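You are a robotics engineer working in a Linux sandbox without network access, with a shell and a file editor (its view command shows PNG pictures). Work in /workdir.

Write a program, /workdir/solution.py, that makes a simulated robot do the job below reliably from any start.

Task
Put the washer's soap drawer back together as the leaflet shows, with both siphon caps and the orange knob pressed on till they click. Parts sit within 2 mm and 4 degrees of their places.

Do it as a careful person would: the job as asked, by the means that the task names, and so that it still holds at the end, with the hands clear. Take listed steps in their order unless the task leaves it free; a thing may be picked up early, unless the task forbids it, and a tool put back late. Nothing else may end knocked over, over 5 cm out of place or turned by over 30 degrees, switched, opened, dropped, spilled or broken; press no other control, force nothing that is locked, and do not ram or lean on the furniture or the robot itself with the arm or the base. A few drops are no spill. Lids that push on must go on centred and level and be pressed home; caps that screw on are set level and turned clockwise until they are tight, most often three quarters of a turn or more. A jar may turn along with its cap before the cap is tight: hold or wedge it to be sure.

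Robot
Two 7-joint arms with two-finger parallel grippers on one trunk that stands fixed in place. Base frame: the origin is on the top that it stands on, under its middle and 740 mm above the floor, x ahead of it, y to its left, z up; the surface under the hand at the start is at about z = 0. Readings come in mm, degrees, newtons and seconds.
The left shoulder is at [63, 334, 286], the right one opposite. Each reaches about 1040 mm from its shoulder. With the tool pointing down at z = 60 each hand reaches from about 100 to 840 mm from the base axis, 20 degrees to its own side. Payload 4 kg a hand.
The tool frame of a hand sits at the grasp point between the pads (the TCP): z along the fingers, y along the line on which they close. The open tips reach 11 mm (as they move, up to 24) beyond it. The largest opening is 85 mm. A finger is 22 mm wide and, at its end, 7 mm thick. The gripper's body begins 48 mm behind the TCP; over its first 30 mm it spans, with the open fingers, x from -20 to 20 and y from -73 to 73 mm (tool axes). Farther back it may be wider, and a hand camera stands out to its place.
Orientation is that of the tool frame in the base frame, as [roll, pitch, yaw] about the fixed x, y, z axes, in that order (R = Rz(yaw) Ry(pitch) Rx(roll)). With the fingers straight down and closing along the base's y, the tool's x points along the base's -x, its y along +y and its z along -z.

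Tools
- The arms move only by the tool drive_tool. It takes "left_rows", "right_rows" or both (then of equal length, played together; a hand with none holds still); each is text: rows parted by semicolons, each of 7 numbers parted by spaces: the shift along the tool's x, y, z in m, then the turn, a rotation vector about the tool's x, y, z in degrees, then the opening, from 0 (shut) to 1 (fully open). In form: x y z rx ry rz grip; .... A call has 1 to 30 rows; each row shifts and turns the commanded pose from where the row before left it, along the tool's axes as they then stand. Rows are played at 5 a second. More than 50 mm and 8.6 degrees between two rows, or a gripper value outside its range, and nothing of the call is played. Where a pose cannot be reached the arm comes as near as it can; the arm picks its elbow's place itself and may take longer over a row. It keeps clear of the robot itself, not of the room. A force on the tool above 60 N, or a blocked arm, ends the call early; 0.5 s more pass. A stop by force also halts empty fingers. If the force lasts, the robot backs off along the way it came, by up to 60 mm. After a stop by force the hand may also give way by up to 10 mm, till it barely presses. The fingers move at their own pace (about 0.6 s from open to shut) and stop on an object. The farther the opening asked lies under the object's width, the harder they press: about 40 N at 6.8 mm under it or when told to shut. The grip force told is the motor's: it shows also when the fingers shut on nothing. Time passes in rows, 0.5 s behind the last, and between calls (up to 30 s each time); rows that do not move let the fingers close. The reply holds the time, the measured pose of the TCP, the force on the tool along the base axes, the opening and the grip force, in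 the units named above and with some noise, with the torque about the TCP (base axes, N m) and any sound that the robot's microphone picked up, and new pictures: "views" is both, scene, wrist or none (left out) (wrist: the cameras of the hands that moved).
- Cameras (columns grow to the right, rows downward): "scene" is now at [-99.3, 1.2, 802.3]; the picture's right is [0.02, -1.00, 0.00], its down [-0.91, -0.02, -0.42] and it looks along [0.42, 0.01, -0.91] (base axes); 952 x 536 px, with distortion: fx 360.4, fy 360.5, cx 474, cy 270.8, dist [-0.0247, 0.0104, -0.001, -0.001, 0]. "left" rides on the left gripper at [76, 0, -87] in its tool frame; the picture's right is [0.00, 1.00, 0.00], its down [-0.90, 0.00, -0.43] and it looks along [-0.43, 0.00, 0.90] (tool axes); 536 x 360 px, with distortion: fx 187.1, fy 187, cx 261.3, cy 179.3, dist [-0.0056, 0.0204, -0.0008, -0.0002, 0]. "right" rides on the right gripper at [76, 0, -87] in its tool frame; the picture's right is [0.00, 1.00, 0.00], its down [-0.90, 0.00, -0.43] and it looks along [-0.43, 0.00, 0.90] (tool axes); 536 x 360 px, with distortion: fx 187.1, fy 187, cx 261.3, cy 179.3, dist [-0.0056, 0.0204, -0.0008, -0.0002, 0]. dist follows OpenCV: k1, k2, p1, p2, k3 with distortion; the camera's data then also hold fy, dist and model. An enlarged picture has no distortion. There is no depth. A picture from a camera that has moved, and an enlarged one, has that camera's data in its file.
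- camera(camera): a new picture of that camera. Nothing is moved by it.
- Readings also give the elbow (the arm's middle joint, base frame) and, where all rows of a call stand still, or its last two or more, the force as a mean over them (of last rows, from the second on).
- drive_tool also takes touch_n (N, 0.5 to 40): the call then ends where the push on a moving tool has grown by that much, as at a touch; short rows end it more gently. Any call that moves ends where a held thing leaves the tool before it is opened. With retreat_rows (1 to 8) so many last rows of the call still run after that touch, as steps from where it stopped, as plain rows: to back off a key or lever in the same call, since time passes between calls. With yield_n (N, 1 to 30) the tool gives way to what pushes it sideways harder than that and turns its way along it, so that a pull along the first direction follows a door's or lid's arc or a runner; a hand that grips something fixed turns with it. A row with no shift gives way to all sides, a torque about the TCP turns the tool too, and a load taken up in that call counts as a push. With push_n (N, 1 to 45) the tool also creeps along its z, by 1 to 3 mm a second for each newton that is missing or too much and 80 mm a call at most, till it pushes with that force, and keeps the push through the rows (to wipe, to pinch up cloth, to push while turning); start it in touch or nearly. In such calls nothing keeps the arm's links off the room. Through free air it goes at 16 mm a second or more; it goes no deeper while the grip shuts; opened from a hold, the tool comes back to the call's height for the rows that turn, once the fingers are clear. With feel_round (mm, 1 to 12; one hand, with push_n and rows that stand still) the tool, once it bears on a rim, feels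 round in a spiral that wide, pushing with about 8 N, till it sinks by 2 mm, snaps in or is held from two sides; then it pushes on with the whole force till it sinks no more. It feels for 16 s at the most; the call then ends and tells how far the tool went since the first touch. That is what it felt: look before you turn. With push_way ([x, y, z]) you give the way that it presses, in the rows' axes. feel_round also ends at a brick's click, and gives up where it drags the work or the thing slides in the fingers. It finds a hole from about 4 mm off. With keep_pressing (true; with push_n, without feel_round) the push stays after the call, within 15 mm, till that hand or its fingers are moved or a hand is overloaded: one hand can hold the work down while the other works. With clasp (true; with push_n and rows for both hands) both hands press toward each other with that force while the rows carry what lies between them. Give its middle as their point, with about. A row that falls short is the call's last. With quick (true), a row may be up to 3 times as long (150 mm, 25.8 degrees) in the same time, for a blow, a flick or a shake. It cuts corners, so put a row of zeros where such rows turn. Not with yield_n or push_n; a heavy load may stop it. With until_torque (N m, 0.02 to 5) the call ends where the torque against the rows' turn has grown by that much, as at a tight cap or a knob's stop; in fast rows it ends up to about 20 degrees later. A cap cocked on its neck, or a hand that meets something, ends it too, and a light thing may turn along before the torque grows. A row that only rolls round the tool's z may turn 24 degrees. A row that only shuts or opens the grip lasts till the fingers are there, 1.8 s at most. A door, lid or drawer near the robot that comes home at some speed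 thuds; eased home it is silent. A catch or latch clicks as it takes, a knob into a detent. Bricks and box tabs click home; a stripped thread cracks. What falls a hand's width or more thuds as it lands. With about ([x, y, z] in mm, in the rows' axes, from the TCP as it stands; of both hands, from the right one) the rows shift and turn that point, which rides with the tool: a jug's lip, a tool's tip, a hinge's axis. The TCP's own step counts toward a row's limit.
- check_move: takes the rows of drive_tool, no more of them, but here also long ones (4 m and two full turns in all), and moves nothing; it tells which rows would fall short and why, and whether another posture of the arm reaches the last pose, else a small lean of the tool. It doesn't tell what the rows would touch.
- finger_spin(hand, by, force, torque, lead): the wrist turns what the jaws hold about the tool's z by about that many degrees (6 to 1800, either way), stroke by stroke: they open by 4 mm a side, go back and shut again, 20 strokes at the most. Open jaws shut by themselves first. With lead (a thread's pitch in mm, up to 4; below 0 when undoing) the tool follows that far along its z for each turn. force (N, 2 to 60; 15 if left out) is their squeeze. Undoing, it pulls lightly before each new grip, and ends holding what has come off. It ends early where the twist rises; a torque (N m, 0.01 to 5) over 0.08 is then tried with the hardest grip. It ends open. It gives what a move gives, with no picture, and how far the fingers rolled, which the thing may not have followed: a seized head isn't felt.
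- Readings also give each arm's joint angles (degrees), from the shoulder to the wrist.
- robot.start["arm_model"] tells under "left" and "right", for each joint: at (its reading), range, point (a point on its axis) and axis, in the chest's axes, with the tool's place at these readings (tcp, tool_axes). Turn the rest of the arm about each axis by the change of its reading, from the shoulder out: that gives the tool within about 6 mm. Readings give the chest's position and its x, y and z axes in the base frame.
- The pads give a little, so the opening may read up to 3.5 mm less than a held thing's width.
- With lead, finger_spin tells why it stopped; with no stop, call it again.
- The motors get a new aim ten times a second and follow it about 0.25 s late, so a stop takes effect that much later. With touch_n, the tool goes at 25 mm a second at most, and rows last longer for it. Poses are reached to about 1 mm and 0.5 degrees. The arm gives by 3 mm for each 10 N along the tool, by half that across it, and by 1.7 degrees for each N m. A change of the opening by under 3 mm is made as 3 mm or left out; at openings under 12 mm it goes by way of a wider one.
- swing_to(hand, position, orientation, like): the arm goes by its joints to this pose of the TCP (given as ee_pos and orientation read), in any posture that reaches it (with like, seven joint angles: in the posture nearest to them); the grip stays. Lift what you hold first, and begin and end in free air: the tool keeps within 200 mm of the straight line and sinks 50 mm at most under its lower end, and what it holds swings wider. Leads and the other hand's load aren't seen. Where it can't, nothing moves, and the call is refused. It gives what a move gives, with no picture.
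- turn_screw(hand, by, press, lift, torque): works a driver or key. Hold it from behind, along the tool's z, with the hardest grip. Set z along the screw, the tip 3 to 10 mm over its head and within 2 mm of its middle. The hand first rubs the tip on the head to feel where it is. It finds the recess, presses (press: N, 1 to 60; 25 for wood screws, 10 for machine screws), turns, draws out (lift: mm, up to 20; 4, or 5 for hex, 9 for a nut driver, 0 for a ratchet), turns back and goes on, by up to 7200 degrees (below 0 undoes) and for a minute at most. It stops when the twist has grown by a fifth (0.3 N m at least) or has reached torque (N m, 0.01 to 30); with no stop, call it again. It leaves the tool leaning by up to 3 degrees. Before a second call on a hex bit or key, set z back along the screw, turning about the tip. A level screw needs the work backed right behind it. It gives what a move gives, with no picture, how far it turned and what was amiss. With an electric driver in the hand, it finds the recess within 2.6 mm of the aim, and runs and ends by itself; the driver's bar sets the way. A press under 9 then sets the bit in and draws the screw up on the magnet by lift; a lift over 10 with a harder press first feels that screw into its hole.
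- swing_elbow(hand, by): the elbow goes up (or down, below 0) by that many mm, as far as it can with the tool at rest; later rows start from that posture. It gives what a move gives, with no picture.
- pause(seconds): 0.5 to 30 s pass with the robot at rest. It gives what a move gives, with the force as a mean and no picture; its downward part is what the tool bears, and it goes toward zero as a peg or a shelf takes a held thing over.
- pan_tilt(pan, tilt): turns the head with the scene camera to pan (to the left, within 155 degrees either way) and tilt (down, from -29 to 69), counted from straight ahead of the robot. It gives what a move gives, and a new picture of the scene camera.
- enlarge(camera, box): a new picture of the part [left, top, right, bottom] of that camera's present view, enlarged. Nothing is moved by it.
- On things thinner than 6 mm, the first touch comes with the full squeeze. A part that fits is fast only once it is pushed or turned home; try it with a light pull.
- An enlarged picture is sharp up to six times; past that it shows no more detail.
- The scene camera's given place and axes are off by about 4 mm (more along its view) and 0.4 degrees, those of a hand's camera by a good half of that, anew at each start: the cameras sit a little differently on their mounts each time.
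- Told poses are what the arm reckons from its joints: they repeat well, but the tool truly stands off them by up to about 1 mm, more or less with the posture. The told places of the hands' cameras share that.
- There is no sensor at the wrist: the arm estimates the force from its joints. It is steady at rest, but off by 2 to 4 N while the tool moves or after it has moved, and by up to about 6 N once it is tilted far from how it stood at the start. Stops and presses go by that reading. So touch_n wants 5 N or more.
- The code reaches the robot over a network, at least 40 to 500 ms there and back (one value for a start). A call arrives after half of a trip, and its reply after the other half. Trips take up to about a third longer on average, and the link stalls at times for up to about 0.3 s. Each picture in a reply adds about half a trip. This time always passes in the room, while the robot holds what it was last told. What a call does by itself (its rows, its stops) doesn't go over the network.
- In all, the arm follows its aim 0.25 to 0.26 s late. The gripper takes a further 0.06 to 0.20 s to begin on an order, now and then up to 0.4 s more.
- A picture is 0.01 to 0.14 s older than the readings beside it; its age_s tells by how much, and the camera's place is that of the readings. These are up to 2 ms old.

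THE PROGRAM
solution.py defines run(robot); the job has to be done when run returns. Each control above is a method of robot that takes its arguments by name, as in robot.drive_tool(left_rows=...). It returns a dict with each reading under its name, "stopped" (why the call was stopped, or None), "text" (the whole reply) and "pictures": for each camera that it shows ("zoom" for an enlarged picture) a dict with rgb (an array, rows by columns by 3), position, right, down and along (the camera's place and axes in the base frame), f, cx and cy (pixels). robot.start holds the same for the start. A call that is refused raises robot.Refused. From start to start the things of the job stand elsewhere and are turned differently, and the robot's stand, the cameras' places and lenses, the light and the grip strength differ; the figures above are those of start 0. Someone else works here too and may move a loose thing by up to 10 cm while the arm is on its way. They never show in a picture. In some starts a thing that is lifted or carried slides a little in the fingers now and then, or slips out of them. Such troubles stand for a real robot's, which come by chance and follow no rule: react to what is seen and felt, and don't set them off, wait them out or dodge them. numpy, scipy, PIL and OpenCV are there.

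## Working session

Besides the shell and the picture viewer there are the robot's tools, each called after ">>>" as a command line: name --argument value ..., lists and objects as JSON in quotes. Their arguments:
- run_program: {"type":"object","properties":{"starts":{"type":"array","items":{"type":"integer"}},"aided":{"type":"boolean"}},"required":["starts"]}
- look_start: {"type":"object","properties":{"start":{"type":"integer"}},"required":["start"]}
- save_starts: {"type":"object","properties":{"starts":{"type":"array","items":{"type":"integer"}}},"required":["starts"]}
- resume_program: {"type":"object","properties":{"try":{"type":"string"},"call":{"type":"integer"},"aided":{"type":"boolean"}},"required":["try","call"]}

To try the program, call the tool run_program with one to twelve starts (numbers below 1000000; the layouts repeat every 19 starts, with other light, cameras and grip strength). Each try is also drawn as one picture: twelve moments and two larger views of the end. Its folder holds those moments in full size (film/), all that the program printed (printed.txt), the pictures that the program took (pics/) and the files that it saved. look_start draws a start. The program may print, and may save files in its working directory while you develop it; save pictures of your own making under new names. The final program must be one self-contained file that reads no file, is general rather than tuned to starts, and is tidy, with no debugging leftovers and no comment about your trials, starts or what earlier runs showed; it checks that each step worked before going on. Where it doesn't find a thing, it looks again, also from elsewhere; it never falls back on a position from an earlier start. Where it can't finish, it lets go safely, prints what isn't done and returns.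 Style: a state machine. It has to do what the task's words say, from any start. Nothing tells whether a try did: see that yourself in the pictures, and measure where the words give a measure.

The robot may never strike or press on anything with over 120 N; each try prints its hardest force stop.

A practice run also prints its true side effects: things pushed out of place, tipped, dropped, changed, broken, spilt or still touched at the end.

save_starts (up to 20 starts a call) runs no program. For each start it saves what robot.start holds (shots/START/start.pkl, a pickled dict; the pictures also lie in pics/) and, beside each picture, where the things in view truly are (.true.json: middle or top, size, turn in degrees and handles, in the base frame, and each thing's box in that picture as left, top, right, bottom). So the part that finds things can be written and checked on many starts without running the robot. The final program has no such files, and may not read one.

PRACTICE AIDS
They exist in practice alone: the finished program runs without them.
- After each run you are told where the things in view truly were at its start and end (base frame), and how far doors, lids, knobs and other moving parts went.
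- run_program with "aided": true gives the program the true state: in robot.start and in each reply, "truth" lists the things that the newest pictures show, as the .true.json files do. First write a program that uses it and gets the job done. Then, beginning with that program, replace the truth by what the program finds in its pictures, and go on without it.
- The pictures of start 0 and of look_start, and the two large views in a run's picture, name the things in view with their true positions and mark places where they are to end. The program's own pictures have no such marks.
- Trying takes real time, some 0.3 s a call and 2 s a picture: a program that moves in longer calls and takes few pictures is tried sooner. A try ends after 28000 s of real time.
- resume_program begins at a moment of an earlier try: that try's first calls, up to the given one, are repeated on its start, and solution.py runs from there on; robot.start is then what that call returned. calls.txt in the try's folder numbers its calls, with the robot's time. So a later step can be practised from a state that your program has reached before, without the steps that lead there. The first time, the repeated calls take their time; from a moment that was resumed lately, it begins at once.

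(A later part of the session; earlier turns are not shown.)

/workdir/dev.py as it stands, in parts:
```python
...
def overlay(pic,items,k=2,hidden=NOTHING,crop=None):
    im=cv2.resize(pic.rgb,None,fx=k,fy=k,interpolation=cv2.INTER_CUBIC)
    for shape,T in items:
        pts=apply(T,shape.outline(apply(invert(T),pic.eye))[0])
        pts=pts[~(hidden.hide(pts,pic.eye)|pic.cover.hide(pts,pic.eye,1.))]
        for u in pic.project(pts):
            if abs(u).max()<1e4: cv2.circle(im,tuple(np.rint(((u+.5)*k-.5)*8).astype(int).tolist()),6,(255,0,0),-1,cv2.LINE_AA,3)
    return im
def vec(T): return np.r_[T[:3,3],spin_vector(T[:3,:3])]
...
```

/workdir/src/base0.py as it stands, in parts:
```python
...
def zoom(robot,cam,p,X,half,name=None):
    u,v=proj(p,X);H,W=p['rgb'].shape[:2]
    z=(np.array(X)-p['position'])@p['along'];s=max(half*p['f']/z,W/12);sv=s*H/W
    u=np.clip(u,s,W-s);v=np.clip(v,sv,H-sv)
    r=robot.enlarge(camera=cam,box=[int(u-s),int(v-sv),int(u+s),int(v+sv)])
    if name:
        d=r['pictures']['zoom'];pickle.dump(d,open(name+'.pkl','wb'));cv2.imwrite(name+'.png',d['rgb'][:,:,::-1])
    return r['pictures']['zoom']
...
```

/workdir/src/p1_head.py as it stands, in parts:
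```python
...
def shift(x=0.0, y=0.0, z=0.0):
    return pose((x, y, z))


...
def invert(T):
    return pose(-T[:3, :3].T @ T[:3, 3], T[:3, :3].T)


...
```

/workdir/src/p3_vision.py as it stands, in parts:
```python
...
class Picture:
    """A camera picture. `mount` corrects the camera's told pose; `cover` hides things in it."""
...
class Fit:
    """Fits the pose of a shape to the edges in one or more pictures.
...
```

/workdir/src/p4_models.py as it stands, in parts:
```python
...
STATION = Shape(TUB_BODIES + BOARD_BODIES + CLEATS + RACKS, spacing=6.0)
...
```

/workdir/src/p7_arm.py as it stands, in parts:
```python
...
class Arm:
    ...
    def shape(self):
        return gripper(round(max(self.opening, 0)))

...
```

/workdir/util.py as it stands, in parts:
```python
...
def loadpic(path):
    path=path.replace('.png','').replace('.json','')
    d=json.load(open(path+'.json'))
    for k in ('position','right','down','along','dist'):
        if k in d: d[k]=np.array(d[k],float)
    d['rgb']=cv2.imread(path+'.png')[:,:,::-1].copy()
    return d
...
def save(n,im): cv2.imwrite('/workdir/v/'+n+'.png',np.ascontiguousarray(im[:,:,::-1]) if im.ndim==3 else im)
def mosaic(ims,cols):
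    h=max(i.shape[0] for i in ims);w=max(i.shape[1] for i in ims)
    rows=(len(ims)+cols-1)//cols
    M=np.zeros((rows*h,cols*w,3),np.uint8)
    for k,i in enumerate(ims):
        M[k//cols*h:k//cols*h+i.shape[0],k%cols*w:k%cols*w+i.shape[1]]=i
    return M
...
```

```bash
cd /workdir && cut -c1-260 runs/008_start1/log.txt; cut -c1-260 runs/008_start3/log.txt; ls runs/008_start1/*.jpg runs/008_start3/*.jpg
```

```text
   0.0 #0 SURVEY 
  46.3 #22    tub [329.78  40.24  -0.05   0.     0.     0.04] {'left': array([ 1.14, -1.38,  5.52, -0.01, -0.  , -0.12]), 'right': array([ 0.77, -1.28, -0.39,  0.28, -0.24, -0.11]), 'scene': array([ 0.44, -0.88, -3.06,  0.41, -0.2 ,  0.09])}
  46.3 #22 LOCATE yellow siphon cap
  53.0 #25    at {'yellow': [517, -334, 12], 'blue s': [424, -358, 10], 'orange': [377, -237, 20], 'long d': [320, 216, 34], 'green ': [264, 325, 41], 'short ': [365, 326, 34], 'soften': [362, -135, 22], 'drawer': [221, -200, 45]}
  53.0 #25 INSPECT yellow siphon cap
  68.8 #32    measure yellow siphon cap sup 0.83 [217, 139] mid [ 517.29 -334.19   11.12] rot [-71.85  57.16  46.66] drift [ 0.2  -0.09 -0.08 -0.97 -1.01 -0.34]
  68.8 #32 APPROACH yellow siphon cap
  77.8 #36    pre sup 0.78 n 229 chg [-0.19 -1.37 -0.02 -0.    0.    0.04]
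  77.8 #36    pick right cost 11.5 grip [-16.46   0.     8.     0.    90.     0.  ] 34.8 HO
  77.8 #36 TAKE yellow siphon cap
  87.5 #41 HAND_OVER yellow siphon cap
  97.7 #45    load sup 0.45 n 104 chg [-5.39  0.47 10.92 -0.21  9.42 -0.2 ] drift [0.04 0.  ] vs grip [-0.31  0.   -0.25  0.01  0.08  0.3 ] w 19.2
  97.7 #45 !! SETBACK it does not show in the fingers
  97.7 #45 RECOVER yellow siphon cap
 109.6 #49    > drive_tool right {'touch_n': 8.0} stopped in row 14 (right hand): the force on the tool changed by as much as was asked; the commanded pose now lies on the row's line, as far along as the tool got [] p [141.7, 159.8, 60.0] F [2.7, -1.1, 2.9] w 
 113.6 #51 LOCATE yellow siphon cap
 119.8 #54    at {'yellow': [123, 161, 20], 'blue s': [424, -358, 10], 'orange': [377, -237, 20], 'long d': [320, 216, 34], 'green ': [264, 325, 41], 'short ': [364, 326, 35], 'soften': [362, -135, 22], 'drawer': [221, -200, 45]}
 119.8 #54 INSPECT yellow siphon cap
 136.9 #62    measure yellow siphon cap sup 0.58 [60, 90] mid [122.67 160.76  20.06] rot [-179.72   -4.16   -0.04] drift [ 0.22  0.07 -0.13 -0.3   0.   -0.34]
 136.9 #62 APPROACH yellow siphon cap
 144.0 #66    pre sup 0.77 n 202 chg [-0.43  0.19  0.02 -0.01 -0.03 -0.  ]
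 144.0 #66    pick right cost 11.9 grip [  0.     0.    -8.96   0.     0.   180.  ] 34.8 HO
 144.0 #66 TAKE yellow siphon cap
 154.1 #71 HAND_OVER yellow siphon cap
 165.5 #76    load sup 0.77 n 118 chg [-0.75 -0.08  0.83  0.2   1.94 -0.01] drift [-0.01  0.01] vs grip [-1.19 -0.02  1.   -0.22  1.97  0.05] w 19.2
 170.8 #80    load sup 0.56 n 317 chg [ 0.04 -0.03 -0.06 -0.21 -0.26  0.01] drift [ 0.13 -0.05  0.05 -0.21] vs grip [-1.08 -0.11  0.94 -0.43  1.7   0.05] w 19.2
 181.2 #86 CARRY yellow siphon cap
 187.9 #88    REFUSED swing_to it found no way there; nothing moved
 187.9 #88 !! SETBACK a swing was refused: it found no way there; nothing moved
 187.9 #88 RECOVER yellow siphon cap
 189.1 #89 !! SETBACK there is no free spot
 189.1 #89 GIVE_UP yellow siphon cap
 197.5 #93 END real 207 cpu 18
   0.0 #0 SURVEY 
  45.8 #22    tub [279.58  39.98   0.04   0.    -0.     0.04] {'left': array([-0.97, -1.8 ,  0.3 ,  0.34, -0.07,  0.02]), 'right': array([-0.,  0., -0.,  0.,  0.,  0.]), 'scene': array([-0.06,  0.89,  1.08, -0.04, -0.45,  0.02])}
  45.8 #22 LOCATE yellow siphon cap
  52.9 #25    at {'yellow': [386, -351, 13], 'blue s': [340, -299, 20], 'orange': [243, -316, 20], 'long d': [271, 251, 16], 'green ': [214, 325, 42], 'short ': [317, 327, 35], 'soften': [376, -157, 22], 'drawer': [171, -201, 45]}
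  52.9 #25 INSPECT yellow siphon cap
  74.2 #36    measure yellow siphon cap sup 0.61 [84, 122] mid [ 387.54 -351.5    11.52] rot [ 40.94  77.23 -16.36] drift [ 0.45 -0.31  0.36 -0.07  0.9   0.06]
  74.2 #36    measure blue siphon cap sup 0.56 [101, 59] mid [ 339.3  -297.7    22.35] rot [-10.96  87.24  11.94] drift [0.21 0.1  0.4  0.06 0.43 0.04]
  74.2 #36 APPROACH yellow siphon cap
  90.3 #41    pre sup 0.82 n 217 chg [-0.93 -2.22 -0.03 -0.   -0.    0.08]
  90.3 #41    pick right cost 15.2 grip [-18.49   0.    14.2  142.8   -0.   109.58] 27.8 HO
  90.3 #41 TAKE yellow siphon cap
 100.1 #46 HAND_OVER yellow siphon cap
 110.0 #49    load sup 0.76 n 195 chg [ 1.09  3.12  2.37 -0.27 -1.55  0.08] drift [ 0.26 -0.02] vs grip [ 1.08  3.04  2.47 -0.18 -1.57  0.06] w 19.3
 114.8 #53    load sup 0.42 n 401 chg [ 0.15  0.62 -0.11 -0.2  -0.44 -0.34] drift [ 0.27  0.02 -0.21  0.01] vs grip [ 1.08  3.04  2.47 -0.18 -1.57  0.06] w 19.3
 114.8 #53 !! SETBACK it does not show in the fingers
 114.8 #53 RECOVER yellow siphon cap
 135.0 #58    > drive_tool right {'touch_n': 8.0} stopped in row 13 (right hand): the force on the tool changed by as much as was asked; the commanded pose now lies on the row's line, as far along as the tool got [] p [53.6, 116.5, 30.5] F [-0.4, 1.4, 2.0] w 1
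 139.3 #60 LOCATE yellow siphon cap
 144.3 #63    at {'yellow': [55, 121, 10], 'blue s': [341, -299, 19], 'orange': [243, -316, 20], 'long d': [271, 251, 16], 'green ': [214, 325, 42], 'short ': [316, 327, 35], 'soften': [376, -157, 22], 'drawer': [171, -201, 45]}
 144.3 #63 INSPECT yellow siphon cap
 183.6 #77    measure yellow siphon cap sup 0.57 [101, 44] mid [ 55.01 121.56  11.78] rot [-51.08  75.67  40.45] drift [ 0.22 -0.07  0.22  0.55  0.49 -0.22]
 183.6 #77 APPROACH yellow siphon cap
 189.4 #81    pre sup 0.21 n 217 chg [ 1.17 -0.32 -0.   -0.    0.   -0.03]
 189.4 #81    pick right cost 14.4 grip [-18.49   0.    14.2  142.8   -0.   109.58] 34.8 HO
 189.4 #81 !! SETBACK it has been moved
 189.4 #81 RECOVER yellow siphon cap
 192.2 #82 LOCATE yellow siphon cap
 198.0 #86    at {'yellow': [55, 121, 10], 'blue s': [340, -298, 21], 'orange': [243, -316, 20], 'long d': [271, 251, 16], 'green ': [214, 325, 42], 'short ': [315, 326, 35], 'soften': [376, -157, 22], 'drawer': [171, -201, 45]}
 198.0 #86 INSPECT yellow siphon cap
 234.6 #99    measure yellow siphon cap sup 0.56 [104, 39] mid [ 55.18 121.39  11.81] rot [-45.76  80.03  47.03] drift [0.04 0.11 0.26 0.78 0.92 0.05]
 234.6 #99 APPROACH yellow siphon cap
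 240.5 #103    pre sup 0.18 n 217 chg [ 0.72  0.09 -0.01 -0.    0.   -0.02]
 240.5 #103    pick right cost 14.4 grip [-18.49   0.    14.2  142.8   -0.   109.58] 34.8 HO
 240.5 #103 !! SETBACK it has been moved
 240.5 #103 GIVE_UP yellow siphon cap
 249.3 #107 END real 237 cpu 30
runs/008_start1/d0032_measure_yellow_siphon_cap.jpg
runs/008_start1/d0036_pre_yellow_siphon_cap.jpg
runs/008_start1/d0045_load_yellow_siphon_cap.jpg
runs/008_start1/d0062_measure_yellow_siphon_cap.jpg
runs/008_start1/d0066_pre_yellow_siphon_cap.jpg
runs/008_start1/d0076_load_yellow_siphon_cap.jpg
runs/008_start1/d0080_load_yellow_siphon_cap.jpg
runs/008_start3/d0036_measure_blue_siphon_cap.jpg
runs/008_start3/d0036_measure_yellow_siphon_cap.jpg
runs/008_start3/d0041_pre_yellow_siphon_cap.jpg
runs/008_start3/d0049_load_yellow_siphon_cap.jpg
runs/008_start3/d0053_load_yellow_siphon_cap.jpg
runs/008_start3/d0077_measure_yellow_siphon_cap.jpg
runs/008_start3/d0081_pre_yellow_siphon_cap.jpg
runs/008_start3/d0099_measure_yellow_siphon_cap.jpg
runs/008_start3/d0103_pre_yellow_siphon_cap.jpg
```

```bash
cd /workdir && cat > stack.py <<'E'
import sys,cv2,numpy as np,glob
# usage: stack.py run start prefix...   (tiles every 536-px panel, 3 per row)
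ims=[]
for a in sys.argv[1:]:
    r,s,p=a.split(':')
    for q in p.split(','):
        for f in sorted(glob.glob(f'runs/{int(r):03d}_start{s}/d{q}*.jpg')):
            im=cv2.imread(f)
            for i in range(im.shape[1]//536):
                t=im[:,536*i:536*i+536].copy();cv2.putText(t,s+' '+f.split('/')[-1][1:18],(4,16),0,.5,(0,255,255),1);ims.append(t)
n=3;R=(len(ims)+n-1)//n;M=np.zeros((358*R,536*n,3),np.uint8)
for k,t in enumerate(ims): M[k//n*358:k//n*358+358,k%n*536:k%n*536+536]=t
cv2.imwrite('v/a.png',M)
E
python3 stack.py 8:1:0032,0036,0045,0062,0080 8:3:0049,0081
```

```text
(no output)
```

View /workdir/v/a.png

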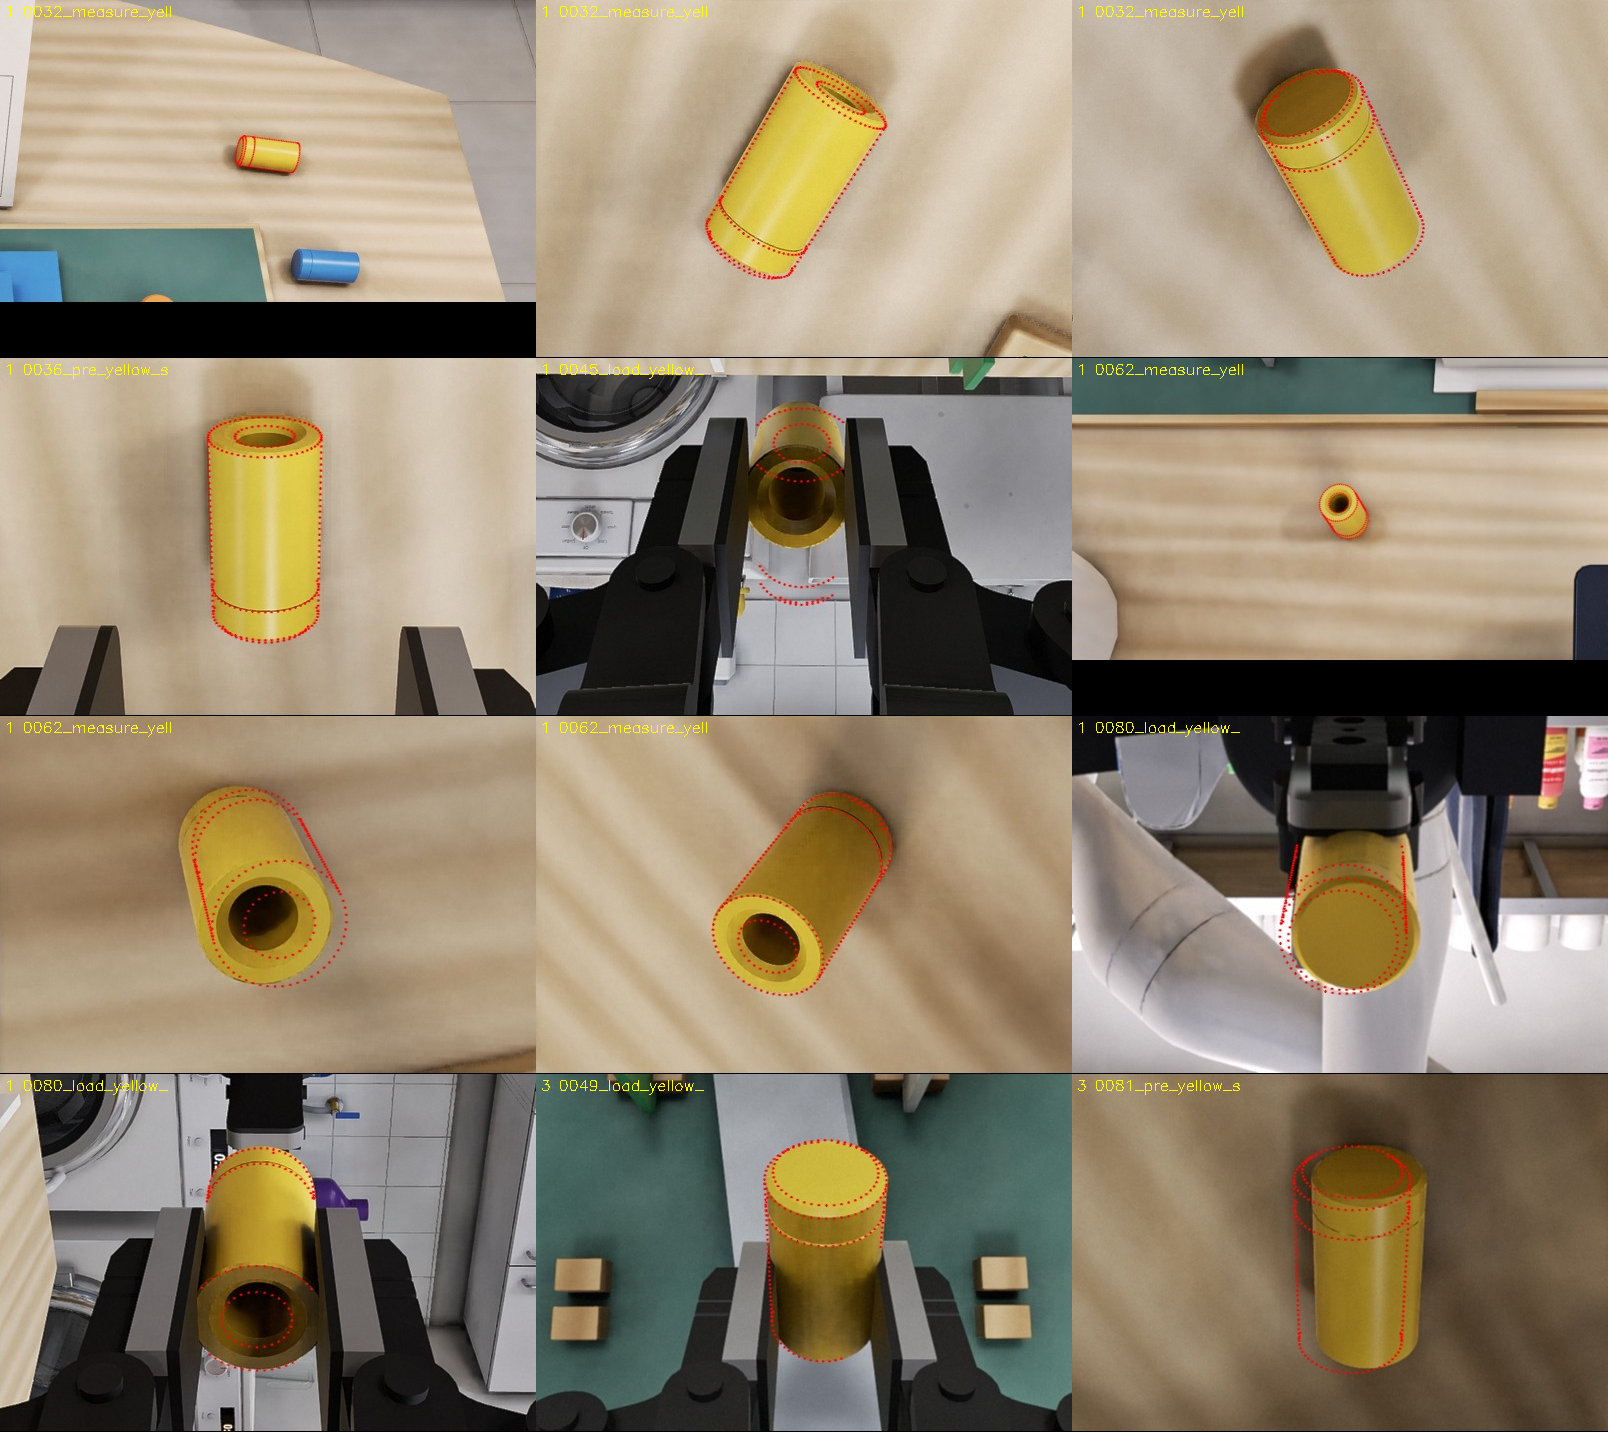

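```bash
cd /workdir && ls runs/008_start3/pics | head -30 | tr '\n' ' '; cat > m17.py <<'E'
from dev import *
import sys
ims=[]
for s,tub in ((3,(280,40)),(1,(330,40))):
    fs=sorted(glob.glob(f'runs/008_start{s}/pics/*zoom.png'))[:7]
    ps=[Picture(loadpic(f),camera=c) for f,c in zip(fs,['scene']+['left']*3+['right']*3)]
    for p in ps:
        f=Fit(STATION,shift(*tub),[p],(6,6,6,.7,.7,1),12)
        print(s,p.camera,round(f.support,2),f.count,vec(invert(p.T)@shift(*tub)@invert(f.T)@p.T))
        if s==3 and p.camera!='scene':ims.append(overlay(p,[(STATION,f.T)],1))
save('a',mosaic(ims,3))
E
python3 m17.py
```

```text
000_left.json 000_left.png 000_right.json 000_right.png 000_scene.json 000_scene.png 005_scene.json 005_scene.png 006_zoom.json 006_zoom.png 010_zoom.json 010_zoom.png 013_zoom.json 013_zoom.png 017_zoom.json 017_zoom.png 021_zoom.json 021_zoom.png 024_zoom.json 024_zoom.png 028_zoom.json 028_zoom.png 032_zoom.json 032_zoom.png 033_zoom.json 033_zoom.png 035_zoom.json 035_zoom.png 038_zoom.json 038_zoom.png 3 scene 0.76 2213 [ 0.43  0.83  1.29 -0.03 -0.48  0.07]
3 left 0.73 1297 [-0.98 -0.75  0.7   0.51 -0.11  0.01]
3 left 0.8 1200 [-1.68 -1.43  0.2   0.42 -0.03  0.03]
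3 left 0.7 1278 [-0.79 -2.25  0.01  0.27 -0.17  0.09]
3 right 0.74 1429 [-1.48 -0.01 -3.58  0.02 -0.29  0.22]
3 right 0.7 1240 [-2.67 -1.34 -4.27 -0.25 -0.23  0.12]
3 right 0.81 1189 [-2.88  0.12 -3.64  0.04 -0.39  0.07]
1 scene 0.81 2220 [ 0.87 -0.51 -3.02  0.45 -0.21  0.13]
1 left 0.78 1277 [ 1.78 -1.72  4.95 -0.04 -0.25 -0.23]
1 left 0.76 1174 [ 1.13 -0.94  5.7   0.17 -0.02 -0.09]
1 left 0.7 1185 [ 0.98 -2.44  5.53 -0.24  0.1  -0.05]
1 right 0.75 1335 [ 1.21 -1.57 -0.1   0.27 -0.36 -0.08]
1 right 0.75 1244 [ 0.86 -1.4  -0.78  0.29 -0.26 -0.12]
1 right 0.76 1209 [ 1.89 -1.   -0.34  0.29 -0.25 -0.09]
```

View /workdir/v/a.png

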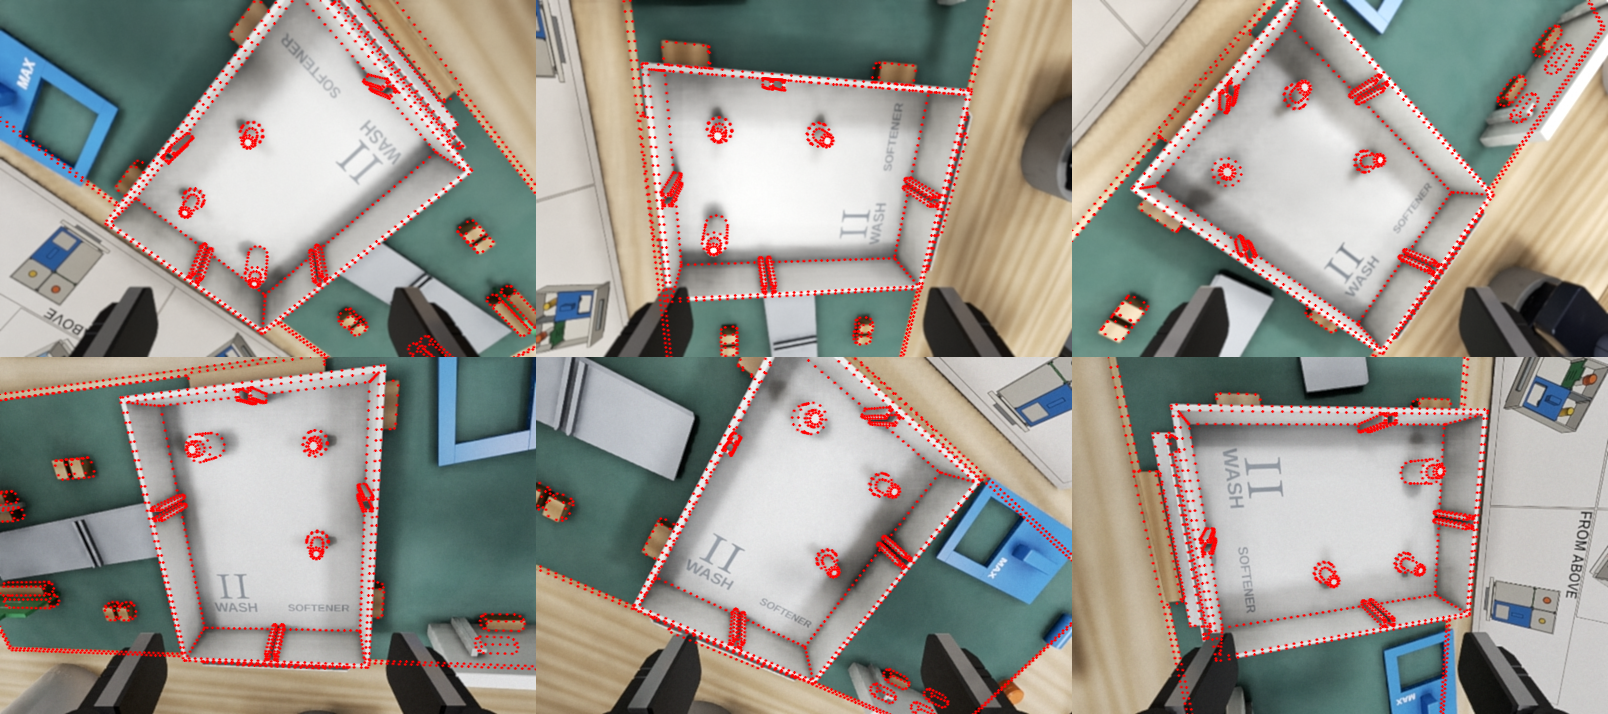

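```bash
cd /workdir && tail -22 runs/008_start1/calls.txt | cut -c1-300; cat runs/008_start1/pics/$(ls runs/008_start1/pics | grep json | tail -1)
```

```text
71 154.1 s drive_tool
72 155.5 s swing_to
73 158.5 s swing_to
74 162.2 s swing_to
75 165.5 s swing_to
76 165.6 s enlarge
77 167.1 s drive_tool
78 170.8 s swing_to
79 170.9 s enlarge
80 171.1 s enlarge
81 172.6 s drive_tool
82 173.4 s drive_tool
83 176.4 s drive_tool
84 177.6 s drive_tool
85 178.6 s drive_tool
86 181.2 s drive_tool
87 187.9 s swing_to
88 189.1 s drive_tool
89 190.0 s drive_tool
90 193.8 s swing_to
91 196.7 s swing_to
92 197.5 s swing_to
{"position": [253.3, 105.1, 151.0], "right": [-0.0001, 0.0012, 1.0], "down": [0.901, -0.4337, 0.0005], "along": [0.4337, 0.901, -0.001], "f": 776.0, "cx": 266.9, "cy": 55.1, "age_s": 0.033}
```

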